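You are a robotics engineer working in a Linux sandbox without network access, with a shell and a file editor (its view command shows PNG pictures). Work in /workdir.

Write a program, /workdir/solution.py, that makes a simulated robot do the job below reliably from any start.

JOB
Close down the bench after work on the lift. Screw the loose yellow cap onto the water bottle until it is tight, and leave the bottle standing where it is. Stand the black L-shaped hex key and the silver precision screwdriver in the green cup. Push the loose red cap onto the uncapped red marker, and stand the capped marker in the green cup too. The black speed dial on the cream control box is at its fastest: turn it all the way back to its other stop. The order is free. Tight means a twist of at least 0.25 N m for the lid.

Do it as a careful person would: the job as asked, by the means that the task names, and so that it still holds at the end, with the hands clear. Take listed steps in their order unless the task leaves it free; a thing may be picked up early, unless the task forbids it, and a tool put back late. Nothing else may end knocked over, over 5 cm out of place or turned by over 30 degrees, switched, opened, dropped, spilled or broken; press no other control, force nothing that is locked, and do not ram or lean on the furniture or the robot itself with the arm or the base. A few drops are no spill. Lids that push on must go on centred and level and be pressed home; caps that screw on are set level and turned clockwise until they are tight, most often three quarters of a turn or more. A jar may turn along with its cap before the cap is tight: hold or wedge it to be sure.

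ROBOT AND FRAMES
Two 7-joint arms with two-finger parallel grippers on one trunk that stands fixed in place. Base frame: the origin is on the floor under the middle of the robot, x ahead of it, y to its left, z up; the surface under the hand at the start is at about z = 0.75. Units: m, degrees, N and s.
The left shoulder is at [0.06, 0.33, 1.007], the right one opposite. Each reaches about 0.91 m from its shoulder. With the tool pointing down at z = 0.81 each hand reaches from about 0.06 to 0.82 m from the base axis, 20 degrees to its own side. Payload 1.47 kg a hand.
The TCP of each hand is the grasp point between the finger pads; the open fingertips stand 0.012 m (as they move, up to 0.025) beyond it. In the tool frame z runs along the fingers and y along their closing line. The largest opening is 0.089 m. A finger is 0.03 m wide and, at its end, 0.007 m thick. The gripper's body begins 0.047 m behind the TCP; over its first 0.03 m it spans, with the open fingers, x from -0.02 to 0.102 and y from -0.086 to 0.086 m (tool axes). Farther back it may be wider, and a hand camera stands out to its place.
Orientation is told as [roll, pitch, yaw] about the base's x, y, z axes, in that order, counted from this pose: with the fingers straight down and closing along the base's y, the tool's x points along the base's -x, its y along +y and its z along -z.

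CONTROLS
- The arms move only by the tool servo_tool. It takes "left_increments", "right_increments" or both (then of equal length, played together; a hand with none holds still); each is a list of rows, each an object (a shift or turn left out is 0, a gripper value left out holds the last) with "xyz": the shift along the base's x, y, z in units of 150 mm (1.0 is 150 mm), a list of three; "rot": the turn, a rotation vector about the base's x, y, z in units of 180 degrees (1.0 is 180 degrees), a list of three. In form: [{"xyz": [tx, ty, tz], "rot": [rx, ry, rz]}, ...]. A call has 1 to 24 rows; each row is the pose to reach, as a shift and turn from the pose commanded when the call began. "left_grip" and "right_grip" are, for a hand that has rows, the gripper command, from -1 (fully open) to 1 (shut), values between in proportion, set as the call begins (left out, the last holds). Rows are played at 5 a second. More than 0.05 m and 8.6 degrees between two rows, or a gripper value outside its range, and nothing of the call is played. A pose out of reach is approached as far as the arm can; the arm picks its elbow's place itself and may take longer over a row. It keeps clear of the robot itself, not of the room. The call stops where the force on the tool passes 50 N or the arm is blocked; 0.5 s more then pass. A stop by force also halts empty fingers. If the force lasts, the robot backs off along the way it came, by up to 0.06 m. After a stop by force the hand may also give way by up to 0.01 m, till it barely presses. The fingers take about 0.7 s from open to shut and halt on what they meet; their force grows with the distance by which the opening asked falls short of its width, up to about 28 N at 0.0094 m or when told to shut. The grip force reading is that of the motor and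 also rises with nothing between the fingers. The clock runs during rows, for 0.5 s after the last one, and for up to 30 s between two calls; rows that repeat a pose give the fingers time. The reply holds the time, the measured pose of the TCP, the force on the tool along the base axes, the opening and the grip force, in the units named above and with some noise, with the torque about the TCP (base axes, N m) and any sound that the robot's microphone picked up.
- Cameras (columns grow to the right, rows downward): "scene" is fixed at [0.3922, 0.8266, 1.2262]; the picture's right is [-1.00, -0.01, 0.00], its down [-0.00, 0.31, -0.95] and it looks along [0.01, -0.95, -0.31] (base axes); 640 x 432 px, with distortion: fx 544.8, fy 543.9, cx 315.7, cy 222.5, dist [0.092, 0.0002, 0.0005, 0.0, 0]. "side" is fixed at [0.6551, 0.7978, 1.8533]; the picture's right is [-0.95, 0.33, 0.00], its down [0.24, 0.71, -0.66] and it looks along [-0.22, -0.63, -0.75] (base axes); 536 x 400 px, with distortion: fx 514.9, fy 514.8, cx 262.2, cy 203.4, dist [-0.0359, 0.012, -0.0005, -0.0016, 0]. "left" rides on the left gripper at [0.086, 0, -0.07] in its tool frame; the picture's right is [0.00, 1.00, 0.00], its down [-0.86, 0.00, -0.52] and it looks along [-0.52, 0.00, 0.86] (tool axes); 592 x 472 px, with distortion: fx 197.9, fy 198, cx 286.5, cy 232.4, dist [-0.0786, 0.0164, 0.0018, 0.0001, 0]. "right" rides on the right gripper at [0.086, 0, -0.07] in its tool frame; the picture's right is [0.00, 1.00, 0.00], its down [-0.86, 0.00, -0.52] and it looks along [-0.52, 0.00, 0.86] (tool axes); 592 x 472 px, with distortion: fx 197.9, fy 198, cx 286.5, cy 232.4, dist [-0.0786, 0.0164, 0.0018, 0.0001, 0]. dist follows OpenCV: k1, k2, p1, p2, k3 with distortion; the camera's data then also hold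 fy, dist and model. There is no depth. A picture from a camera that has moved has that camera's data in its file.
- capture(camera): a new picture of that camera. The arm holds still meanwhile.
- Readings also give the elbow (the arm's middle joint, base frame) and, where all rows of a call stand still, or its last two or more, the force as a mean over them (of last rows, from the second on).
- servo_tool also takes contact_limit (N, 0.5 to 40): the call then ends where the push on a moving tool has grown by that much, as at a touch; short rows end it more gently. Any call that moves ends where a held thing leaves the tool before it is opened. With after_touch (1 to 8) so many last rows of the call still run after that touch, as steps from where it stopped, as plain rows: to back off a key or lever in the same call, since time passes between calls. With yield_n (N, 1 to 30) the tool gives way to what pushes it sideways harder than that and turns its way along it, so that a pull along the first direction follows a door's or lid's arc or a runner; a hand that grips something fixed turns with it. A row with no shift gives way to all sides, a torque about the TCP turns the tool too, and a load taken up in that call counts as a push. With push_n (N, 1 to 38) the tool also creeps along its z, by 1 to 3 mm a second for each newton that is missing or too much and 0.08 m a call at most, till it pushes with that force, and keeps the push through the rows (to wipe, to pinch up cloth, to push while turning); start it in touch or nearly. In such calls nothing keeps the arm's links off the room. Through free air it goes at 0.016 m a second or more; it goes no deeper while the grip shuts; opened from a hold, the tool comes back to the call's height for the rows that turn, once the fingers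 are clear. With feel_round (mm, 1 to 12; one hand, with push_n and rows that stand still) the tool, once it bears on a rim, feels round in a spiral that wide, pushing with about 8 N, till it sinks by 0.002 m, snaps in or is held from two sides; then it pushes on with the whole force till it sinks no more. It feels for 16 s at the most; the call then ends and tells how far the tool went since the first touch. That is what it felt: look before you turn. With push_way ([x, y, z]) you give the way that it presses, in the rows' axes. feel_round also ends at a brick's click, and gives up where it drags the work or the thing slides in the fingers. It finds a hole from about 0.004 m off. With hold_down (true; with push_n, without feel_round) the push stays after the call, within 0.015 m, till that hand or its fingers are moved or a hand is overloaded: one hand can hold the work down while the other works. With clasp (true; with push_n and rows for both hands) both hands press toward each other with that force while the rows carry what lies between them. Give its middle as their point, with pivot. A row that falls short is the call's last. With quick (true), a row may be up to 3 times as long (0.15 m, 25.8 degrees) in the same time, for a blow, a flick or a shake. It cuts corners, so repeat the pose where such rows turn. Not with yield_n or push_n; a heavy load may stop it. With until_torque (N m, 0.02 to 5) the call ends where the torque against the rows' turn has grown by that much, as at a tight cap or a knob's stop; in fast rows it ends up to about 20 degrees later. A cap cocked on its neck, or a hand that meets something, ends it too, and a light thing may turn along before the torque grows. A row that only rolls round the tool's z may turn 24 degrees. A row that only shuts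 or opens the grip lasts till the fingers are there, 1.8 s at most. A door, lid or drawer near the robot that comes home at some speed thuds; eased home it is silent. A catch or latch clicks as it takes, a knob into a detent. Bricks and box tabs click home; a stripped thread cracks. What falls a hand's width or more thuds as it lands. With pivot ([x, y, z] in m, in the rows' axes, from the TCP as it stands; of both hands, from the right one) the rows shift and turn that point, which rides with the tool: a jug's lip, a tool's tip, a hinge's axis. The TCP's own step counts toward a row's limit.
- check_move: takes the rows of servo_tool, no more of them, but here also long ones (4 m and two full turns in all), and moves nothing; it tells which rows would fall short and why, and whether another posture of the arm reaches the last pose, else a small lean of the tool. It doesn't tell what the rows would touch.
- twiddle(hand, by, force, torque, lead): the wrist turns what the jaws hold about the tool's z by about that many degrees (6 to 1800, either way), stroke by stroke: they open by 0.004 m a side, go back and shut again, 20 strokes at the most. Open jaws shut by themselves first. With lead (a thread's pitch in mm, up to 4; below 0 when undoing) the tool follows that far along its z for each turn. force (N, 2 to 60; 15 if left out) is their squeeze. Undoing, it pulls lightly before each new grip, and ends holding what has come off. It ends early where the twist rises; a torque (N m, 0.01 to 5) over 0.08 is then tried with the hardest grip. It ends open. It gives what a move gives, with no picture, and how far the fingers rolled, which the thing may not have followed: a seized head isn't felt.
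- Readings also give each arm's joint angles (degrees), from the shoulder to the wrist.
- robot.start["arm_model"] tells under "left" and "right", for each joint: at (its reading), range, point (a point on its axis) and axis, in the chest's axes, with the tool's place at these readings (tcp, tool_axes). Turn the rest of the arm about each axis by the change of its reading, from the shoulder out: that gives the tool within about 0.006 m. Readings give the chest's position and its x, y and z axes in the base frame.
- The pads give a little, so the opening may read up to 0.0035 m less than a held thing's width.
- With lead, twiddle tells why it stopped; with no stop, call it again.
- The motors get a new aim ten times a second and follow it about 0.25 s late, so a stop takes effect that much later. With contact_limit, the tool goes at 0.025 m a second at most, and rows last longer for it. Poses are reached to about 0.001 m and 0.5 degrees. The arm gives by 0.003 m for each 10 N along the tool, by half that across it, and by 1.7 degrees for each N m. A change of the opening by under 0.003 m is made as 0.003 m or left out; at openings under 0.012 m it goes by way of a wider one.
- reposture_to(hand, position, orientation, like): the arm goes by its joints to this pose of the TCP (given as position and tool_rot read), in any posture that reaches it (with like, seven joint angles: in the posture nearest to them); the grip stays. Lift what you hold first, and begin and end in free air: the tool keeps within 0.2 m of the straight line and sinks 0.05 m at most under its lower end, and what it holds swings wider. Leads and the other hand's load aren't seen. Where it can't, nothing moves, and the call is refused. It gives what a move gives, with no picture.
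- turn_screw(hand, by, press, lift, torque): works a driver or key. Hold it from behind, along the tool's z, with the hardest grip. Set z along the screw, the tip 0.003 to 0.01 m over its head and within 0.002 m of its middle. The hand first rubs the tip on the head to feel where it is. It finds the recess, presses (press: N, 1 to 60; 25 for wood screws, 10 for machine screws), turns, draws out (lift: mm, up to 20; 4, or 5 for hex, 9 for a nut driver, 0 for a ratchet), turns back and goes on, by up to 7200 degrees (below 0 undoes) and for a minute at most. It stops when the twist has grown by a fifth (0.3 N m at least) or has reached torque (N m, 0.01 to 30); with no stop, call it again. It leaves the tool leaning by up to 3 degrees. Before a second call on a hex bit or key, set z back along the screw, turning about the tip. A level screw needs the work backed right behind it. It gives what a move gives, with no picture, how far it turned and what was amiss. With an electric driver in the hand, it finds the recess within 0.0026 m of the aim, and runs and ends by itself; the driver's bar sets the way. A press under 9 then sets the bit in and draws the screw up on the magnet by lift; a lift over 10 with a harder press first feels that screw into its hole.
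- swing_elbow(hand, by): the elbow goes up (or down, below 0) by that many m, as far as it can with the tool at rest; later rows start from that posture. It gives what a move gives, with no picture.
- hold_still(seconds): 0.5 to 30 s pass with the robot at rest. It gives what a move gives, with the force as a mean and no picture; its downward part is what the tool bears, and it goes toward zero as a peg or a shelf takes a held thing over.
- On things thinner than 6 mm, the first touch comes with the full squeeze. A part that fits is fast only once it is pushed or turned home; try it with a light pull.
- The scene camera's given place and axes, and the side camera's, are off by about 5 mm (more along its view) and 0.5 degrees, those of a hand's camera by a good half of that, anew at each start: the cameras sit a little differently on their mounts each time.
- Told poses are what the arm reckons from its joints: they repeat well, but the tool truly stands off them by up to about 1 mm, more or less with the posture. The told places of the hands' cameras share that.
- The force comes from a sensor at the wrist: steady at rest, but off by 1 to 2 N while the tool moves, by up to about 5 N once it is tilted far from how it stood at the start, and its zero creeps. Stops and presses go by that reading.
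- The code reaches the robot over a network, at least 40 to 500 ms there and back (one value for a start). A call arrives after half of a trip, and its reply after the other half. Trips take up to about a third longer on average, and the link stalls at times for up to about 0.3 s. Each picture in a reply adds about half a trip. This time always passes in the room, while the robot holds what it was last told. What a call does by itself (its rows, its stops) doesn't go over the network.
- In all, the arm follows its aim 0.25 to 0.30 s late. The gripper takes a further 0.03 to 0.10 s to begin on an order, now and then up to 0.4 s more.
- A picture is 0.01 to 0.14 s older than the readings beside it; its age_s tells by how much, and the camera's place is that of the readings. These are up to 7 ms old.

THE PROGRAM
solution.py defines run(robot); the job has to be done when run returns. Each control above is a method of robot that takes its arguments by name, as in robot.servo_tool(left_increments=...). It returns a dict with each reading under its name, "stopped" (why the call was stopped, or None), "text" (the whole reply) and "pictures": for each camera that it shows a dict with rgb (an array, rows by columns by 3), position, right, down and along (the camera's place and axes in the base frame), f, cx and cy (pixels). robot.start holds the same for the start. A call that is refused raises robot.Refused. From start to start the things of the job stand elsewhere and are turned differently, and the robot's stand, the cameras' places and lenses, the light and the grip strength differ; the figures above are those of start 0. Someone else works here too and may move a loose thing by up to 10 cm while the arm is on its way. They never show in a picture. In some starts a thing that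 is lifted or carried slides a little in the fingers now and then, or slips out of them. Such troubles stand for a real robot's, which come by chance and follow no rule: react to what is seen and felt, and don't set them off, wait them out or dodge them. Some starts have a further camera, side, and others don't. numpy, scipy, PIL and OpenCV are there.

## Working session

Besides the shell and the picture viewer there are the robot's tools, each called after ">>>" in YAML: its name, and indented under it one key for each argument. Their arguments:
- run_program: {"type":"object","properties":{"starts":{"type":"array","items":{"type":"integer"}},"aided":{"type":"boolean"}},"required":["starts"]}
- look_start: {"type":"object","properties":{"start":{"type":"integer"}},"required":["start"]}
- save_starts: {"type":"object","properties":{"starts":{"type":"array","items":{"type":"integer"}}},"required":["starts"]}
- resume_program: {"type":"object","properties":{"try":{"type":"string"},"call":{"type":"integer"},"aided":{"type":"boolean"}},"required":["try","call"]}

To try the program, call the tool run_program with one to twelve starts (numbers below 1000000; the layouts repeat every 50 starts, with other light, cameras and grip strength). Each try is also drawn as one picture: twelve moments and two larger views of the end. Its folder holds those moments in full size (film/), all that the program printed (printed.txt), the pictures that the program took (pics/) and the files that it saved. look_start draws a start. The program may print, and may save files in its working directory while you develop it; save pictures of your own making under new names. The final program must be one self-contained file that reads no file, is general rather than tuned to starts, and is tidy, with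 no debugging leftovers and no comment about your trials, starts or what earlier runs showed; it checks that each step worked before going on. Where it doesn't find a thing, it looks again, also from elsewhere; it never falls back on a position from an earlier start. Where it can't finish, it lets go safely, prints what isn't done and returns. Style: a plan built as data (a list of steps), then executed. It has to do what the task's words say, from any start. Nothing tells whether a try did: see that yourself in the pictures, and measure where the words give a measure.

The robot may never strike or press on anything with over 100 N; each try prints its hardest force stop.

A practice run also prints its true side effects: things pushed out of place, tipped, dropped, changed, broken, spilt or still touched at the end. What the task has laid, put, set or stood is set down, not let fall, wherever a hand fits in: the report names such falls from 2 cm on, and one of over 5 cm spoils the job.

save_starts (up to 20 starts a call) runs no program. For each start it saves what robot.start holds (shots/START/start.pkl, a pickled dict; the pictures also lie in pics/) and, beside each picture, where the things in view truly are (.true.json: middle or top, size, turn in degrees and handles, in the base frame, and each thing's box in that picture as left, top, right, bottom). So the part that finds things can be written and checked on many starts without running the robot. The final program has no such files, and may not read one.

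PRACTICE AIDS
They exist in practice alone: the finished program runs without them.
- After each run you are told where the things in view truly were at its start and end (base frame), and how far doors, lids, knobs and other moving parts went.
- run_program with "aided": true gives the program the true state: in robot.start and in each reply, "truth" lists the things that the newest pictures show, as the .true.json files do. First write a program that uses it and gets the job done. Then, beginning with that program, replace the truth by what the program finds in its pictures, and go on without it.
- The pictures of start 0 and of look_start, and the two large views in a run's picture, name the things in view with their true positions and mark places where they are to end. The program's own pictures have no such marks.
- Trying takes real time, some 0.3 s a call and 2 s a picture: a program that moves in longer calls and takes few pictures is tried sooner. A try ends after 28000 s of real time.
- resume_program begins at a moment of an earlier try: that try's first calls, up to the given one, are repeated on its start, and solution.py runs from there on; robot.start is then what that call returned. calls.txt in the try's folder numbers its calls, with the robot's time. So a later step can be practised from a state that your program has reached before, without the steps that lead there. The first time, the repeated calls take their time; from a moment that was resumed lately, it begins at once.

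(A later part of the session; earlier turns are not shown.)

```bash
cd /workdir; ls; wc -l src/*.py dev/*.py; cat build.sh; cat src/a_geometry.py
```

```text
build.sh
dev
pics
runs
shots
solution.py
src
start0
   218 src/a_geometry.py
    99 src/b_shapes.py
   406 src/c_vision.py
   216 src/d_motion.py
   286 src/e_bench.py
   191 src/f_handling.py
   549 src/g_job.py
    66 dev/base0.py
    38 dev/cal.py
    36 dev/cal2.py
    25 dev/cal3.py
    25 dev/cal4.py
    98 dev/debug.py
    16 dev/e1.py
    25 dev/e2.py
    10 dev/e3.py
    20 dev/ev.py
    19 dev/exp_head.py
    97 dev/fake.py
     7 dev/kin.py
    13 dev/mont.py
    44 dev/off.py
    29 dev/rect.py
    39 dev/rig0.py
    11 dev/sheet.py
    11 dev/t1.py
    12 dev/t2.py
    10 dev/t3.py
     6 dev/t4.py
    21 dev/tab.py
    24 dev/v1.py
    24 dev/v2.py
    18 dev/v3.py
    20 dev/v4.py
  2729 total
#!/bin/bash
# build.sh [dev]
cd /workdir; cat src/[a-z]_*.py > solution.py; [ "$1" = dev ] && cat dev/debug.py >> solution.py; python -c "import ast;ast.parse(open('solution.py').read())"
"""Closes down the bench: caps the bottle and the marker, fills the cup, turns the dial back."""
import copy
import itertools
from dataclasses import dataclass

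import cv2
import numpy as np
from scipy import ndimage
from scipy.linalg import block_diag
from scipy.optimize import least_squares
from scipy.spatial import cKDTree
from scipy.spatial.transform import Rotation

HANDS = ("left", "right")
OTHER = {"left": "right", "right": "left"}
SIDE = {"left": 1.0, "right": -1.0}
X, Y, Z = np.eye(3)
TABLE = 0.75
FULL_OPEN = 0.089


class Trouble(Exception):
    """A step did not work; the plan may try it again."""


# ---------------------------------------------------------------- poses (4 x 4, often stacked)

def unit(v):
    v = np.asarray(v, float)
    return v / np.maximum(np.linalg.norm(v, axis=-1, keepdims=True), 1e-12)


def heading(degrees):
    a = np.radians(degrees)
    return np.stack([np.cos(a), np.sin(a), np.zeros_like(a)], -1)


def bearing(v):
    return np.degrees(np.arctan2(v[..., 1], v[..., 0]))


def pose(position=(0.0, 0.0, 0.0), rotation=np.eye(3)):
    position, rotation = np.asarray(position, float), np.asarray(rotation, float)
    T = np.zeros(np.broadcast_shapes(position.shape[:-1], rotation.shape[:-2]) + (4, 4))
    T[..., :3, :3], T[..., :3, 3], T[..., 3, 3] = rotation, position, 1.0
    return T


def turn(axis, degrees):
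    vector = np.radians(np.asarray(degrees, float))[..., None] * np.asarray(axis, float)
    return pose(rotation=Rotation.from_rotvec(vector.reshape(-1, 3)).as_matrix().reshape(vector.shape + (3,)))


def frame(origin, z, x):
    """The pose at origin with its z axis along z and its x axis as near to x as can be."""
    z, x = np.broadcast_arrays(unit(z), np.asarray(x, float))
    y = unit(np.cross(z, x))
    return pose(origin, np.stack([np.cross(y, z), y, z], -1))


def shifted(T, by):
    return pose(by) @ T


def turned(T, point, axis, degrees):
    return pose(point) @ turn(axis, degrees) @ pose(-np.asarray(point)) @ T


def apply(T, points):
    return np.asarray(points, float) @ np.swapaxes(T[..., :3, :3], -1, -2) + T[..., None, :3, 3]


def at(T, point):
    return T[..., :3, :3] @ np.asarray(point, float) + T[..., :3, 3]


def difference(A, B):
    """The shift and the rotation vector that lead from pose A to pose B."""
    spin = B[..., :3, :3] @ np.swapaxes(A[..., :3, :3], -1, -2)
    return B[..., :3, 3] - A[..., :3, 3], Rotation.from_matrix(spin).as_rotvec()


def between(A, B, step=0.04, angle=7.5):
    """Evenly spaced poses from A (left out) to B."""
    shift, spin = difference(A, B)
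    n = int(max(1, np.ceil(np.linalg.norm(shift) / step), np.ceil(np.degrees(np.linalg.norm(spin)) / angle)))
    part = np.arange(1, n + 1)[:, None] / n
    return pose(A[:3, 3] + part * shift, Rotation.from_rotvec(part * spin).as_matrix() @ A[:3, :3])


FINGERS_DOWN = np.diag([-1.0, 1.0, -1.0])


def reading_to_pose(position, angles):
    return pose(position, Rotation.from_euler("xyz", angles, degrees=True).as_matrix() @ FINGERS_DOWN)


def pose_to_reading(T):
    angles = Rotation.from_matrix(T[:3, :3] @ FINGERS_DOWN).as_euler("xyz", degrees=True)
    return T[:3, 3].tolist(), angles.tolist()


def tool(position, camera_side, lean=0.0):
    """A tool pose with its camera toward that bearing and its fingers leaning that far toward it."""
    return pose(position) @ turn(Z, camera_side) @ turn(Y, -np.asarray(lean, float)) @ frame([0, 0, 0], -Z, X)


# ---------------------------------------------------------------- the robot's shape and reach

def fingertip(opening):
    """How far the fingertips stand beyond the TCP; the linkage swings them out as it shuts."""
    return np.sqrt(0.055 ** 2 - (opening / 2 - 0.009) ** 2) - 0.0299


def finger_corners(opening):
    return np.array([(x, s * (opening / 2 + y), fingertip(opening))
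                     for x in (-0.015, 0.015) for s in (-1, 1) for y in (0.0, 0.007)])


def gripper_spheres(opening):
    """Spheres (x, y, z, radius) in the tool frame that fill the hand."""
    tip, half = fingertip(opening), opening / 2
    spheres = [(0.088, 0, -0.078, 0.022), (0.06, 0, -0.105, 0.013), (-0.048, 0, -0.105, 0.024),
               (0, 0, -0.069, 0.025), (0, 0, -0.165, 0.047), (0, 0, -0.205, 0.045), (0, 0, -0.247, 0.05)]
    for s in (-1, 1):
        for x in (-0.011, 0.0, 0.011):
            spheres += [(x, s * (half + 0.0035), tip - 0.004, 0.0045), (x, s * (half + 0.005), tip - 0.016, 0.006),
                        (x, s * (half + 0.006), tip - 0.03, 0.007)]
        spheres += [(0, s * (half + 0.006), tip - 0.046, 0.013), (0, s * (half + 0.029), tip - 0.063, 0.012),
                    (0, s * (half / 2 + 0.036), tip / 2 - 0.076, 0.012), (0, s * 0.03, -0.069, 0.025),
                    (0, s * 0.02, -0.095, 0.034), (0, s * 0.011, -0.127, 0.04)]
    return np.array(spheres)


def moved_spheres(T, spheres):
    centres = apply(T, spheres[:, :3])
    return np.concatenate([centres, np.broadcast_to(spheres[:, 3:], centres.shape[:-1] + (1,))], -1)


class Arm:
    """Kinematics of one arm; joint vectors are in radians and come in stacks."""

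    def __init__(self, start, hand):
        model = start["arm_model"][hand]
        chest = np.array(start["chest position"])
        self.zero = np.radians(model["at"])
        self.low, self.high = np.radians(model["range"]).T
        self.points = np.array(model["point"]) + chest
        self.axes = unit(model["axis"])
        self.cross = np.array([np.cross(np.eye(3), axis) for axis in self.axes])
        self.tcp = frame(np.array(model["tcp"]) + chest, model["tool_axes"][2], model["tool_axes"][0])
        self.shoulder = self.points[0]
        self.roll = np.sign(self.axes[6] @ self.tcp[:3, 2])         # which way the last joint turns the tool

    def forward(self, q):
        """The tool poses, and a point on and the direction of each joint's axis."""
        R, t = np.broadcast_to(np.eye(3), (len(q), 3, 3)), np.zeros((len(q), 3))
        points, axes = [], []
        for j, K in enumerate(self.cross):
            points.append(R @ self.points[j] + t)
            axes.append(R @ self.axes[j])
            angle = (q[:, j] - self.zero[j])[:, None, None]
            R = R @ (np.eye(3) + np.sin(angle) * K + (1 - np.cos(angle)) * (K @ K))
            t = points[-1] - R @ self.points[j]
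        return pose(t, R) @ self.tcp, np.stack(points, 1), np.stack(axes, 1)

    def approach(self, q, goals, rounds):
        """Least-norm steps toward the goals, as the servo takes them; also gives what is left."""
        for k in range(rounds + 1):
            T, points, axes = self.forward(q)
            shift, spin = difference(T, goals)
            error = np.hstack([shift, 0.3 * spin])
            if k < rounds:
                J = np.concatenate([np.cross(axes, T[:, None, :3, 3] - points), 0.3 * axes], 2)
                gram = np.swapaxes(J, 1, 2) @ J + 2e-4 * np.eye(6)
                step = (J @ np.linalg.solve(gram, error[..., None]))[..., 0]
                q = q + step * np.minimum(1.0, 0.35 / np.maximum(np.abs(step).max(1, keepdims=True), 1e-9))
        return q, np.linalg.norm(error, axis=1)

    def solve(self, goals):
        """Elbow-up postures for the goals, and how comfortable they are (below zero: not usable)."""
        wrist = goals[:, :3, 3] - 0.25 * goals[:, :3, 2] - self.shoulder
        q = np.tile(np.radians([0.0, 0, 0, 110, 0, 70, 0]), (len(goals), 1))
        q[:, 0] = np.arctan2(wrist[:, 1], wrist[:, 0]) * self.axes[0, 2]
        for _ in range(3):
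            T, _, axes = self.forward(q)
            x, want = T[:, :3, 0], goals[:, :3, 0]
            q[:, 6] += np.arctan2(np.sum(np.cross(x, want) * axes[:, 6], 1), np.sum(x * want, 1))
            q, error = self.approach(q, goals, 6)
        q[:, 6] = (q[:, 6] + np.pi) % (2 * np.pi) - np.pi
        return q, np.where(error < 0.001, self.comfort(q), -1.0)

    def comfort(self, q):
        """The least angle left to a joint's end, or to an elbow or wrist that is straight or folded up."""
        low = np.maximum(self.low + np.radians(5), np.radians([-180, -180, -180, 32, -180, 8, -180]))
        high = np.minimum(self.high - np.radians(5), np.radians([180, 180, 180, 160, 180, 140, 180]))
        return np.minimum(q - low, high - q).min(-1)

    def follow(self, q, path):
        """The postures that the servo passes along a path from q, or None if it would not get through."""
        postures, q = [], q[None]
        for goal in path:
            q, error = self.approach(q, goal[None], 2)
            if error[0] > 0.001:
                q, error = self.approach(q, goal[None], 6)
            if error[0] > 0.002 or np.minimum(q - self.low, self.high - q).min() < np.radians(3):
                return None
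            postures.append(q[0])
        return np.array(postures)

    def link_spheres(self, q):
        """Spheres round the forearm and the upper arm."""
        _, points, _ = self.forward(q)
        shoulder, elbow, wrist = points[:, 1], points[:, 3], points[:, 5]
        centres = [wrist + (elbow - wrist) * part for part in np.linspace(0, 1, 7)]
        centres += [elbow + (shoulder - elbow) * part for part in (0.25, 0.5, 0.75)]
        radii = np.array([0.055, 0.06, 0.065, 0.07, 0.07, 0.07, 0.07, 0.07, 0.07, 0.07])
        return np.concatenate([np.stack(centres, 1), np.broadcast_to(radii[:, None], (len(q), len(radii), 1))], -1)
```

```bash
cd /workdir; cat src/b_shapes.py
```

```text
# ---------------------------------------------------------------- what the things look like

@dataclass
class Part:
    """A convex piece of a thing: its colour cue, the points of its outline and spheres that fill it."""
    cue: str
    outline: np.ndarray
    spheres: np.ndarray


def drum(cue, low, high, radius, top_radius=None, place=np.eye(4), hollow=False):
    top_radius = radius if top_radius is None else top_radius
    circle = heading(np.arange(0.0, 360.0, 15.0 if radius < 0.02 else 7.5))
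    rings = np.linspace((low, radius), (high, top_radius), 2 + int((high - low) / 0.005))
    wall = circle * rings[:, None, 1:] + Z * rings[:, None, :1]
    if hollow:
        spheres = np.pad(wall.reshape(-1, 3), ((0, 0), (0, 1)))
    elif radius < 0.01:
        inset = np.minimum(rings[:, 1] * 0.8, (high - low) / 2)
        spheres = np.pad(np.stack([np.clip(rings[:, 0], low + inset, high - inset), rings[:, 1]], 1), ((0, 0), (2, 0)))
    else:
        spheres = np.pad(np.concatenate([wall[:, ::2] * (k, k, 1) for k in (0.3, 0.65, 1.0)], 1).reshape(-1, 3),
                         ((0, 0), (0, 1)))
    return Part(cue, apply(place, wall[[0, -1]].reshape(-1, 3)), moved_spheres(place, spheres))


def block(cue, xs, ys, zs):
    lattice = [np.linspace(a, b, 2 + int((b - a) / 0.007)) for a, b in (xs, ys, zs)]
    return Part(cue, np.array(list(itertools.product(xs, ys, zs))), np.array(list(itertools.product(*lattice, [0.0]))))


@dataclass
class Shape:
    """A thing in its own frame, z along its axis. Parts without a cue are solid but are not compared."""
    parts: list
    rests: list             # the poses in which it can rest on the bench at the origin
    least_match: float = 0.5
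    round: bool = True

    def __post_init__(self):
        self.outline = np.concatenate([part.outline for part in self.parts])
        self.spheres = np.concatenate([part.spheres for part in self.parts])
        self.middle = (self.outline.min(0) + self.outline.max(0)) / 2
        self.cues = sorted({part.cue for part in self.parts} - {"", "clear"})

    def has_heading(self, T):
        return not self.round or bool(abs(T[2, 2]) < 0.9)


def lying(radius, side=Y):
    return frame((0, 0, TABLE + radius), X, side)


UPRIGHT = pose((0, 0, TABLE))
CUP_HEIGHT, CUP_FLOOR, CUP_FOOT, CUP_RIM = 0.1, 0.003, 0.027, 0.0365
BOTTLE_RADIUS, BOTTLE_HEIGHT = 0.032, 0.213
LID_RADIUS, LID_HEIGHT, LID_LOOSE, LID_TIGHT = 0.016, 0.013, 0.2065, 0.2035
PEN_RADIUS, BARREL_END, NECK_END, MARKER_LENGTH, CAP_LENGTH = 0.009, 0.089, 0.108, 0.118, 0.046
KEY_LENGTH, KEY_ARM, KEY_RADIUS = 0.0925, 0.0335, 0.0028
DRIVER_LENGTH, DRIVER_RADIUS = 0.166, 0.0085
PANEL, KEY_TOP, DIAL_TOP, DIAL_WIDTH, DIAL_SWING = 0.045, 0.0535, 0.065, 0.007, 35.0

BARREL = [drum("red", 0.0, 0.009, PEN_RADIUS), drum("pale", 0.009, 0.059, PEN_RADIUS),
          drum("red", 0.059, 0.064, PEN_RADIUS), drum("pale", 0.064, BARREL_END, PEN_RADIUS)]
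NIB = [drum("red", BARREL_END, NECK_END, 0.006), drum("red", NECK_END, MARKER_LENGTH, 0.0018)]
BOTTLE = [drum("", 0.0, 0.135, BOTTLE_RADIUS), drum("", 0.135, 0.196, BOTTLE_RADIUS, 0.013),
          drum("label", 0.02, 0.145, BOTTLE_RADIUS - 0.002)]
NECK = [drum("yellow", 0.198, 0.201, 0.0144), drum("clear", 0.201, BOTTLE_HEIGHT, 0.0144)]
BLURRED_NECK = [drum("yellow", 0.197, 0.2015, 0.0155), drum("clear", 0.2015, BOTTLE_HEIGHT, 0.0135)]
STOP_BUTTON = pose((0.0598, 0, 0))

SHAPES = {
    "cup": Shape([drum("green", 0.0, CUP_HEIGHT, CUP_FOOT, CUP_RIM, hollow=True)], [UPRIGHT], 0.5),
    "bottle": Shape(BOTTLE + BLURRED_NECK, [UPRIGHT], 0.22),
    "neck": Shape(NECK, [UPRIGHT], 0.45),
    "closed bottle": Shape(BOTTLE + [drum("yellow", 0.198, LID_TIGHT + LID_HEIGHT, LID_RADIUS)], [UPRIGHT], 0.4),
    "box": Shape([block("", (-0.02, 0.103), (-0.028, 0.148), (0.0, PANEL)),
                  block("", (-0.001, 0.027), (0.113, 0.128), (PANEL, 0.056)),
                  block("", (0.023, 0.041), (0.033, 0.051), (PANEL, KEY_TOP)),
                  block("yellow", (-0.0063, 0.0117), (0.033, 0.051), (PANEL, KEY_TOP)),
                  block("blue", (-0.0063, 0.0117), (0.0666, 0.0846), (PANEL, KEY_TOP)),
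                  block("green", (0.023, 0.041), (0.0666, 0.0846), (PANEL, KEY_TOP)),
                  drum("yellow", PANEL - 0.0005, PANEL, 0.0225, place=STOP_BUTTON),
                  drum("red", PANEL, 0.065, 0.0075, place=STOP_BUTTON),
                  drum("red", 0.065, 0.075, 0.0175, 0.016, place=STOP_BUTTON),
                  drum("", 0.075, 0.082, 0.016, 0.01, place=STOP_BUTTON)], [UPRIGHT], 0.35, round=False),
    "lid": Shape([drum("yellow", 0.0, LID_HEIGHT, LID_RADIUS)], [UPRIGHT, lying(LID_RADIUS)]),
    "cap": Shape([drum("red", 0.0, CAP_LENGTH, PEN_RADIUS)], [UPRIGHT, lying(PEN_RADIUS)]),
    "marker": Shape(BARREL + NIB, [lying(PEN_RADIUS)], 0.42),
    "capped marker": Shape(BARREL + [drum("red", BARREL_END, BARREL_END + CAP_LENGTH, PEN_RADIUS)],
                           [lying(PEN_RADIUS)], 0.42),
    "key": Shape([drum("steel", 0.003, KEY_LENGTH, KEY_RADIUS),
                  drum("steel", 0.003, KEY_ARM, KEY_RADIUS, place=turn(Y, 90.0))],
                 [lying(KEY_RADIUS), lying(KEY_RADIUS, -Y)], 0.55, round=False),
    "screwdriver": Shape([drum("steel", 0.0, 0.107, DRIVER_RADIUS), drum("steel", 0.107, 0.138, DRIVER_RADIUS, 0.003),
                          drum("steel", 0.138, DRIVER_LENGTH, 0.0012)], [lying(0.0088)], 0.58),
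}
```

```bash
cd /workdir; cat src/c_vision.py
```

```text
# ---------------------------------------------------------------- pictures

BENCH = (0.2, 0.92, -0.62, 0.62)        # the part of the bench that is searched: x from, to, y from, to
WOOD = np.array([1.1, 1.0, 0.78])       # the hue of the bench top, to which each picture is balanced
GREY_CUES = ("pale", "label", "steel", "clutter")
NOISE = 0.6                             # of a cue in one pixel, allowing for the errors that neighbours share


def ramp(value, zero, one):
    return np.clip((value - zero) / (one - zero), 0.0, 1.0).astype(np.float32)


def through_lens(picture, points):
    """Pixels of points that are given in the camera's own axes."""
    depth = np.maximum(points[..., 2], 0.005)
    x, y = np.clip(points[..., 0] / depth, -3, 3), np.clip(points[..., 1] / depth, -3, 3)
    k1, k2, p1, p2, k3 = picture.get("dist", np.zeros(5))
    r2 = x * x + y * y
    radial = 1 + r2 * (k1 + r2 * (k2 + r2 * k3))
    u = x * radial + 2 * p1 * x * y + p2 * (r2 + 2 * x * x)
    v = y * radial + p1 * (r2 + 2 * y * y) + 2 * p2 * x * y
    fx, fy = picture["f"], picture.get("fy", picture["f"])
    return np.stack([fx * u + picture["cx"] - 0.5, fy * v + picture["cy"] - 0.5], -1)


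def told_camera(picture):
    return frame(picture["position"], picture["along"], picture["right"])


def sample(image, pixels):
    return ndimage.map_coordinates(image, [pixels[..., 1], pixels[..., 0]], order=1)


def paint(canvas, pixels, value):
    hull = cv2.convexHull(np.round(np.clip(pixels, -4000, 4000) * 16).astype(np.int32))
    cv2.fillConvexPoly(canvas, hull, value, shift=4)


# Edges of a finger's outline: from, to (x, y outward of the pad, z from the tip) and which way is outside.
FINGER_EDGES = np.array([[(0.009, 0.0007, 0), (-0.009, 0.0007, 0), (0, -1, 1)],
                         [(-0.0157, 0.0007, -0.006), (-0.0157, 0.0007, -0.028), (-1, -1, 0)],
                         [(0.016, 0.007, -0.004), (0.016, 0.007, -0.010), (0, 1, 0)],
                         [(0.016, 0.008, -0.021), (0.016, 0.008, -0.032), (0, 1, 0)],
                         [(0.014, 0.0037, 0), (0.014, 0.0057, 0), (0, 0, 1)]])


def find_mount(pictures, mount, opening):
    """Corrects a hand camera's place in the tool frame by where its pictures show the open fingers."""
    start, end, outward = np.swapaxes(FINGER_EDGES, 0, 1)
    edge = np.linspace(start, end, 8) + (0, opening / 2, fingertip(opening))
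    points, along, outward = (np.concatenate([a, a * (1, -1, 1)]).reshape(-1, 3)
                              for a in np.broadcast_arrays(edge, unit(end - start), outward))

    def pixels(shift, nudge=0.0):
        return through_lens(pictures[0], (points + nudge - mount[:3, 3] - shift[..., None, :]) @ mount[:3, :3])

    zero = np.zeros(3)
    normal = unit(pixels(zero, 1e-4 * along) - pixels(zero))[:, ::-1] * (1, -1)
    normal *= np.sign(np.sum(normal * (pixels(zero, 1e-4 * outward) - pixels(zero)), 1))[:, None]
    grey = np.max([picture["rgb"].mean(2) for picture in pictures], 0)
    shifts = np.array(list(itertools.product(np.arange(-0.01, 0.0101, 0.001), repeat=3)))
    tried = pixels(shifts)
    contrast = sample(np.sqrt(grey), tried + 1.5 * normal) - sample(np.sqrt(grey), tried - 1.5 * normal)
    shift = shifts[contrast.sum(1).argmax()]
    across = np.arange(-3, 3.01, 0.25)
    for _ in range(2):
        profile = sample(grey, pixels(shift)[:, None] + across[:, None] * normal[:, None])
        dark, light = profile[:, :3].mean(1, keepdims=True), profile[:, -3:].mean(1, keepdims=True)
        covered = np.clip((light - profile) / np.maximum(light - dark, 1), 0, 1).sum(1, keepdims=True)
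        found = pixels(shift) + (across[0] + 0.25 * (covered - 0.5)) * normal
        sharp = (light - dark)[:, 0] > 30
        shift = least_squares(lambda s: np.r_[np.sum((pixels(s) - found) * normal, 1) * sharp / 0.3, s / 0.004],
                              shift, loss="soft_l1", x_scale=1e-3).x
    return shifted(mount, shift)


def gripper_outlines(opening):
    """Convex pieces, in the tool frame, that cover what the hand hides from its own camera."""
    tip, half = fingertip(opening), opening / 2
    sections = [[(0.0, tip), (0.0085, tip), (0.0085, tip - 0.04), (0.0, tip - 0.04)],
                [(0.008, tip - 0.011), (0.0125, tip - 0.011), (0.0125, tip - 0.04), (0.008, tip - 0.04)],
                [(-0.003, tip - 0.04), (0.015, tip - 0.036), (0.043, tip - 0.06), (0.06 - half, -0.09),
                 (0.01 - half, -0.055)]]
    pieces = [np.array([(x, s * (half + y), z) for x in (-width, width) for y, z in section])
              for s in (-1, 1) for section, width in zip(sections, (0.016, 0.01, 0.0155))]
    return pieces + [np.array([(x, s * 0.053, z) for s in (-1, 1) for x, z in
                               ((-0.02, -0.046), (0.023, -0.046), (0.034, -0.08), (0.04, -0.11), (-0.02, -0.11))])]


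class View:
    """One picture with its camera's pose, its colour cues and the pixels in which they can be trusted."""

    def __init__(self, picture, camera, wood=WOOD, other_arm=()):
        self.picture, self.camera, self.inverse = picture, camera, np.linalg.inv(camera)
        self.rgb = picture["rgb"].astype(np.float32)
        self.unique, self.seen, self.backed = np.ones((3,) + self.rgb.shape[:2], np.uint8)
        self.wood, self.other_arm, self.maps = wood, other_arm, None

    def project(self, points):
        return through_lens(self.picture, points @ self.inverse[:3, :3].T + self.inverse[:3, 3])

    def depth(self, points):
        return (points - self.camera[:3, 3]) @ self.camera[:3, 2]

    def cover(self, pieces):
        mask = np.zeros_like(self.seen)
        for piece in pieces:
            if self.depth(piece).max() > 0.01:
                paint(mask, self.project(piece), 1)
        return mask

    def hiding(self, alike=(), before=(), behind=()):
        """A copy of this view that allows for pieces like the thing sought, before it or behind it.

        A colour counts even where it may be hidden, but its absence does not; what is behind spoils only grey cues.
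        """
        view = copy.copy(self)
        alike, before, behind = (1 - cv2.dilate(self.cover(pieces), np.ones((5, 5), np.uint8))
                                 for pieces in (alike, before, behind))
        view.unique, view.seen, view.backed = self.unique & alike, self.seen & alike & before, self.backed & behind
        return view

    def back_with(self, top):
        """Notes where the bench top, a convex outline, is the background: grey things stand out only there."""
        picture, (rows, columns) = self.picture, self.seen.shape
        pixels = np.stack(np.meshgrid(np.arange(2.0, columns, 4), np.arange(2.0, rows, 4)), -1)
        lens = np.array([[picture["f"], 0, picture["cx"]], [0, picture.get("fy", picture["f"]), picture["cy"]], Z])
        rays = cv2.undistortPoints(pixels.reshape(-1, 1, 2), lens, np.array(picture.get("dist", np.zeros(5)), float))
        rays = np.pad(rays[:, 0], ((0, 0), (0, 1)), constant_values=1.0) @ self.camera[:3, :3].T
        spots = self.camera[:3, 3] + rays * ((TABLE - self.camera[2, 3]) / np.minimum(rays[:, 2:], -1e-6))
        backed = lies_within(top, spots, 0.006).reshape(pixels.shape[:2]).astype(np.uint8)
        self.backed = cv2.resize(backed, (columns, rows), interpolation=cv2.INTER_NEAREST)

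    def trusted(self, cue):
        if cue in GREY_CUES:
            return (self.seen & self.backed).astype(np.float32)
        return (self.seen | self.unique & (self.cues()[cue] > 0.6) if cue else self.seen).astype(np.float32)

    def at_points(self, cue, points):
        """The cue, or with None the colour, where a grid of points is seen, and how far it is trusted there."""
        pixels = self.project(points).astype(np.float32)
        trusted = cv2.remap(self.trusted(cue), pixels, None, cv2.INTER_LINEAR) * (self.depth(points) > 0.02)
        return cv2.remap(self.cues()[cue] if cue else self.rgb, pixels, None, cv2.INTER_LINEAR), trusted

    def wood_colour(self):
        """The hue of the bench top in this picture, or the one given if little of the bench is seen."""
        colours, seen = self.at_points(None, level_grid((0.33, 0.8, -0.45, 0.5), TABLE, 0.008))
        r, g, b = colours[seen > 0.9].T + 1
        woody = (r > g) & (g > b) & (r < 1.35 * g) & (b > 0.5 * g) & (r > 1.15 * b) & (g > 50) & (r < 252)
        if woody.sum() > 150:
            return np.array([np.median(r[woody] / g[woody]), 1.0, np.median(b[woody] / g[woody])])
        return self.wood

    def cues(self):
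        """For each colour cue, how surely each pixel has it."""
        if self.maps is None:
            self.wood = self.wood_colour()
            r, g, b = np.moveaxis(self.rgb / (self.wood / WOOD).astype(np.float32), 2, 0)
            maps = {"red": ramp((r - g - abs(g - b)) / (r + 15), 0.08, 0.45),
                    "yellow": ramp((b + 8) / (np.minimum(r, g) + 8), 0.68, 0.32) * ramp(r / (g + 1), 0.85, 1.0),
                    "green": ramp((g - np.maximum(r, b)) / (g + 12), 0.04, 0.24),
                    "blue": ramp((b - r) / (b + 25), 0.15, 0.35) * ramp(b / (g + 1), 1.0, 1.15)}
            maps["yellow"] *= ramp(g / (r + 1), 0.5, 0.62)
            plain = 1 - np.max(list(maps.values()), 0)
            glare = ramp(self.rgb[..., 0], 244, 252)
            grey = ramp((b + 6) / (r + 6), 0.79, 0.91) * plain
            woody = np.minimum(plain, 1 - grey * (1 - glare)) * self.seen * (g > 45) + 1e-4
            light = (g + 1) / (cv2.blur(woody * (g + 1), (41, 41)) / cv2.blur(woody, (41, 41)))
            dark = np.maximum(ramp(light, 0.86, 0.52), ramp(g, 45, 25)) * plain
            maps["pale"] = grey * ramp(light, 0.45, 0.7) * (1 - glare * ramp(self.rgb[..., 2], 250, 238))
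            maps["label"] = np.maximum(maps["pale"], maps["green"])
            maps["steel"] = np.maximum(grey * (1 - glare), dark)
            maps["clutter"] = np.max([maps["steel"], maps["pale"], 1 - plain], 0)
            self.maps = maps
        return self.maps


def level_grid(region, height, step):
    x, y = np.meshgrid(np.arange(region[0], region[1], step), np.arange(region[2], region[3], step))
    return np.stack([x, y, np.full_like(x, height)], -1)


def lies_within(outline, points, margin):
    """Which points lie, seen from above, inside a convex counterclockwise outline by that margin."""
    inward = unit(np.roll(outline, -1, 0) - outline)[:, ::-1] * (-1, 1)
    return (points[..., :2] @ inward.T - np.sum(outline * inward, 1)).min(-1) > margin


def pieces_of(name, T):
    return [apply(T, part.outline) for part in SHAPES[name].parts]


# ---------------------------------------------------------------- finding things

class Patch:
    """The bit of a view round a thing, in which drawings of the thing are compared with the cues."""
    FINE = 4

    def __init__(self, view, shape, T, blur):
        self.view, self.shape, self.blur = view, shape, blur
        points = apply(T, np.concatenate([part.outline for part in shape.parts if part.cue]))
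        pixels = view.project(points)
        self.step = int(np.sqrt(np.prod(np.minimum(np.ptp(pixels, axis=0), 400)) / 9000)) + 1
        margin = (3 * blur + 4) * self.step
        self.low = np.maximum(pixels.min(0) - margin, 0).astype(int)
        self.size = ((np.minimum(pixels.max(0) + margin, view.seen.shape[::-1]) - self.low) // self.step).astype(int)
        self.pixel = self.step * view.depth(points.mean(0)) / view.picture["f"]
        self.usable = self.size.min() > 6 and view.depth(points).min() > 0.015
        if self.usable:
            self.seen = np.array([self.cut(view.trusted(cue)) for cue in shape.cues]) * (1 - self.draw(T, ["clear"]))
            drawn = self.draw(T, shape.cues)
            reach = np.ones((2 * int(2 * blur + 2) + 1,) * 2, np.uint8)
            self.near = np.array([cv2.dilate((layer > 0).astype(np.uint8), reach) > 0 for layer in drawn])
            self.cues = self.smooth([self.cut(view.cues()[cue]) for cue in shape.cues])
            whole = [sum(cv2.contourArea(cv2.convexHull(view.project(apply(T, part.outline)).astype(np.float32)))
                         for part in shape.parts if part.cue == cue) for cue in shape.cues]
            self.shares = np.minimum((drawn * self.seen).sum((1, 2)) * self.step ** 2 / np.maximum(whole, 1.0), 1.0)
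            self.share = self.shares.mean()
            self.usable = self.share > 0.12

    def cut(self, image):
        (u, v), (w, h) = self.low, self.size * self.step
        return cv2.resize(image[v:v + h, u:u + w], tuple(self.size), interpolation=cv2.INTER_AREA)

    def smooth(self, layers):
        return np.array([cv2.GaussianBlur(layer, (0, 0), self.blur) for layer in layers * self.seen]) * self.near

    def draw(self, T, cues):
        canvas = np.zeros(self.size[::-1] * self.FINE, np.uint8)
        parts = [part for part in self.shape.parts if part.cue in cues]
        eye = at(np.linalg.inv(T), self.view.camera[:3, 3])
        for part in sorted(parts, key=lambda part: -np.linalg.norm(part.outline.mean(0) - eye)):
            pixels = self.view.project(apply(T, part.outline))
            paint(canvas, (pixels - self.low + 0.5) * self.FINE / self.step - 0.5, cues.index(part.cue) + 1)
        return np.array([cv2.resize((canvas == k + 1).astype(np.float32), tuple(self.size),
                                    interpolation=cv2.INTER_AREA) for k in range(len(cues))])

    def misfit(self, T):
        return (self.smooth(self.draw(T, self.shape.cues)) - self.cues)[self.near]

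    def slack(self, T):
        """How the misfit changes with the likely errors of the camera's aim and of each cue's spread and strength."""
        drawn = self.draw(T, self.shape.cues)
        down, right = np.gradient(drawn, axis=(1, 2))
        spread = np.hypot(down, right) * (0.7 / self.step + 0.0007 / self.pixel)
        alone = np.eye(len(drawn))[:, :, None, None]
        changes = [0.7 / self.step * down, 0.7 / self.step * right, *(alone * spread), *(alone * 0.2 * drawn)]
        return np.stack([self.smooth(change)[self.near] for change in changes], 1)

    def overlaps(self, T):
        """For each cue, what drawing and picture have in common over their union, a pixel's shift allowed."""
        drawn = self.smooth(self.draw(T, self.shape.cues))
        tried = np.array([np.roll(drawn, shift, (1, 2)) for shift in itertools.product((-1, 0, 1), repeat=2)])
        return (np.minimum(tried, self.cues).sum((2, 3)) / (np.maximum(tried, self.cues).sum((2, 3)) + 1e-6)).max(0)


def patches_of(shape, T, views, blur):
    return [patch for patch in (Patch(view, shape, T, blur) for view in views) if patch.usable]


def best_views(shape, T, views, count=3):
    """Those of the views that show most of the thing, and from nearest."""
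    def worth(patch):
        return patch.share ** 2 / np.linalg.norm(patch.view.camera[:3, 3] - at(T, shape.middle))
    return [patch.view for patch in sorted(patches_of(shape, T, views, 0.9), key=worth, reverse=True)[:count]]


def match_of(shape, T, views, blur=0.9):
    """How well the views show the cues of the thing at this pose: 1 is perfect; a hidden cue tells nothing."""
    shares, overlaps = np.full(len(shape.cues), 1e-6), np.zeros(len(shape.cues))
    for patch in patches_of(shape, T, views, blur):
        shares, overlaps = shares + patch.shares, overlaps + patch.shares * patch.overlaps(T)
    hidden = np.maximum(0.25 - shares, 0.0)
    return float(np.exp(np.log((overlaps + hidden * 0.6 * shape.least_match) / (shares + hidden) + 1e-3).mean()))


def refine(shape, T, views, shifts, spins=(), about=None, blurs=(3.0, 1.6, 0.8)):
    """Fits a pose to the views. The shifts and spins (round about) are the errors that it is likely to have."""
    about = shape.middle if about is None else about
    centre, lever = at(T, about), np.linalg.norm(shape.outline - about, axis=1).max()
    twists = np.array([np.r_[v, 0, 0, 0] for v in shifts] + [np.r_[0, 0, 0, v] for v in spins])
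    sizes = np.linalg.norm(twists * np.repeat([1.0, lever], 3), axis=1)
    amounts, count = np.zeros(len(twists)), len(twists)

    def moved(by):
        shift, spin = np.split(by @ twists, 2)
        return pose(centre + shift, Rotation.from_rotvec(spin).as_matrix()) @ pose(-centre) @ T

    def misfit(by):
        return np.concatenate([patch.misfit(moved(by)) for patch in patches]) / NOISE

    for blur in blurs:
        patches = patches_of(shape, moved(amounts), views, blur)
        if not patches:
            break
        pixel = min(patch.pixel for patch in patches) / sizes
        slopes = [(misfit(amounts + 0.5 * d) - misfit(amounts - 0.5 * d)) / d.sum() for d in np.diag(pixel)]
        J = np.column_stack(slopes + [block_diag(*[patch.slack(moved(amounts)) for patch in patches]) / NOISE])
        solver = np.linalg.inv(J.T @ J + np.eye(J.shape[1]))[:count]
        for _ in range(6):
            step = -solver @ (J.T @ misfit(amounts)) - solver[:, :count] @ amounts
            pixels = np.abs(step / pixel).max()
            amounts = amounts + step * min(1.0, 2 * blur / max(pixels, 1e-9))
            if pixels < 0.05 * blur:
                break
    return moved(amounts)


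def guesses(shape, rest, views, region, count):
    """Likely poses in the region, from plans of the cues that are searched with plans of the thing."""
    step = 0.0025
    centred = shifted(rest, -at(rest, shape.middle) * (1, 1, 0))
    half = int(np.linalg.norm(apply(centred, shape.outline)[:, :2], axis=1).max() / step) + 5
    poses = turn(Z, np.arange(0, 360, 7.5 if shape.has_heading(rest) else 360)) @ centred
    scores = 1.0
    for cue in shape.cues:
        outlines = [part.outline for part in shape.parts if part.cue == cue]
        grid = level_grid(region, apply(rest, np.concatenate(outlines))[:, 2].mean(), step)
        values, trusted = np.swapaxes([view.at_points(cue, grid) for view in views], 0, 1)
        plan = cv2.GaussianBlur((values * trusted).sum(0) / np.maximum(trusted.sum(0), 0.7), (0, 0), 0.8)
        layers = []
        for T in poses:
            inside = np.zeros((2 * half + 1,) * 2, np.uint8)
            for outline in outlines:
                paint(inside, apply(T, outline)[:, :2] / step + half, 1)
            around = cv2.dilate(inside, np.ones((9, 9), np.uint8)) - cv2.dilate(inside, np.ones((3, 3), np.uint8))
            kernel = (inside / inside.sum() - around / around.sum()).astype(np.float32)
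            layers.append(cv2.filter2D(plan, -1, kernel, borderType=cv2.BORDER_CONSTANT))
        scores = scores * np.maximum(layers, 0.0)
    best, found = scores.max(0), []
    while len(found) < count and best.max() > 0.03 ** len(shape.cues):
        row, column = np.unravel_index(best.argmax(), best.shape)
        found.append(shifted(poses[scores[:, row, column].argmax()], grid[row, column] * (1, 1, 0)))
        cv2.circle(best, (int(column), int(row)), 12, 0.0, -1)
    return found


def settle_on_bench(shape, T, views):
    """The resting pose near T that fits the views best, and its match."""
    views = best_views(shape, T, views)
    T = refine(shape, T, views, (0.02 * X, 0.02 * Y), [0.3 * Z] * shape.has_heading(T))
    return T, match_of(shape, T, views)


def end_for_end(shape, T):
    return turned(T, at(T, shape.spheres[:, :3].mean(0)), T[:3, 0] if abs(T[2, 2]) > 0.9 else Z, 180.0)


def search(name, views, region=BENCH, last=None):
    """The pose at which the thing rests in the region, or None. Its last pose is kept unless another is better."""
    shape = SHAPES[name]
    kept = (None, 0.0) if last is None else settle_on_bench(shape, last, views)
    fits = [(kept[0], kept[1] + 0.06)]
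    if kept[1] < 0.7:
        starts = [T for rest in shape.rests for T in guesses(shape, rest, views, region, 8)]
        starts.sort(key=lambda T: -match_of(shape, T, best_views(shape, T, views), 1.5))
        fits += [settle_on_bench(shape, T, views) for T in starts[:3]]
    T, match = max(fits, key=lambda fit: fit[1])
    if match > 0.3 and shape.round and shape.has_heading(T):
        T, match = max((T, match), settle_on_bench(shape, end_for_end(shape, T), views), key=lambda fit: fit[1])
    return T if match >= shape.least_match else None


def hollowness(view, T, height, radius):
    """How much darker the middle of a round thing's end is than its rim."""
    rings = heading(np.arange(0.0, 360.0, 10.0)) * radius * np.array([0.2, 0.45, 0.78, 0.84, 0.9])[:, None, None]
    light = sample(view.rgb[..., 0], view.project(apply(T, rings + height * Z)))
    return 1 - np.median(light[:2]) / (np.median(light[2:].max(0)) + 1)


def find_bench_top(views):
    """The convex outline of the bare wood that the views show."""
    grid = level_grid((0.1, 1.2, -1.0, 1.0), TABLE, 0.005)
    clutter, trusted = np.swapaxes([view.at_points("clutter", grid) for view in views], 0, 1)
    wood = ((clutter < 0.3) & (trusted > 0.9)).any(0).astype(np.uint8)
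    labels, count = ndimage.label(cv2.morphologyEx(wood, cv2.MORPH_OPEN, np.ones((7, 7), np.uint8)))
    largest = labels == 1 + np.bincount(labels.ravel(), minlength=2)[1:].argmax()
    hull = cv2.convexHull(grid[largest][:, :2].astype(np.float32))
    return cv2.approxPolyDP(hull, 0.004, True)[:, 0].astype(float)


def find_clutter(views):
    """Points that fill whatever else stands on the bench: the places through which no view sees bare wood."""
    grid = level_grid(BENCH, TABLE, 0.006)
    tops = np.zeros(grid.shape[:2], np.float32)
    for height in np.arange(0.0, 0.22, 0.008):
        clutter, trusted = np.swapaxes([view.at_points("clutter", grid + height * Z) for view in views], 0, 1)
        solid = ((trusted > 0.9).sum(0) >= 3) & (np.where(trusted > 0.9, clutter, 1.0).min(0) > 0.45)
        tops[cv2.morphologyEx(solid.astype(np.uint8), cv2.MORPH_OPEN, np.ones((2, 2), np.uint8)) > 0] = height
    tops = cv2.dilate(tops, np.ones((3, 3), np.uint8))
    return np.concatenate([grid[tops >= height] + height * Z for height in np.arange(0.0155, 0.22, 0.008)])


def dial_angle(box, view):
    """Where the dial's white pointer stands, in degrees from the middle of its swing."""
    along, across = np.meshgrid(np.linspace(0.004, 0.011, 8), (-0.0027, -0.0005, 0.0005, 0.0027))
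    strip = np.stack([along, across, np.full_like(along, DIAL_TOP)], -1).reshape(-1, 3)
    angles = np.arange(-50.0, 50.5, 1.0)
    nudges = np.pad(list(itertools.product(np.arange(-0.0012, 0.0013, 0.0003), repeat=2)), ((0, 0), (0, 1)))
    points = apply(box @ pose(nudges)[:, None] @ turn(Z, angles), strip)
    light = sample(view.rgb.mean(2) * view.seen, view.project(points)).reshape(points.shape[:2] + along.shape)
    contrast = (light[:, :, 1:3].mean(2) - light[:, :, ::3].max(2)).mean(-1)
    contrast = (contrast * np.exp(-np.sum(nudges ** 2, 1) / 0.003 ** 2)[:, None]).max(0)
    return angles[contrast.argmax()] if contrast.max() > 12 else None
```

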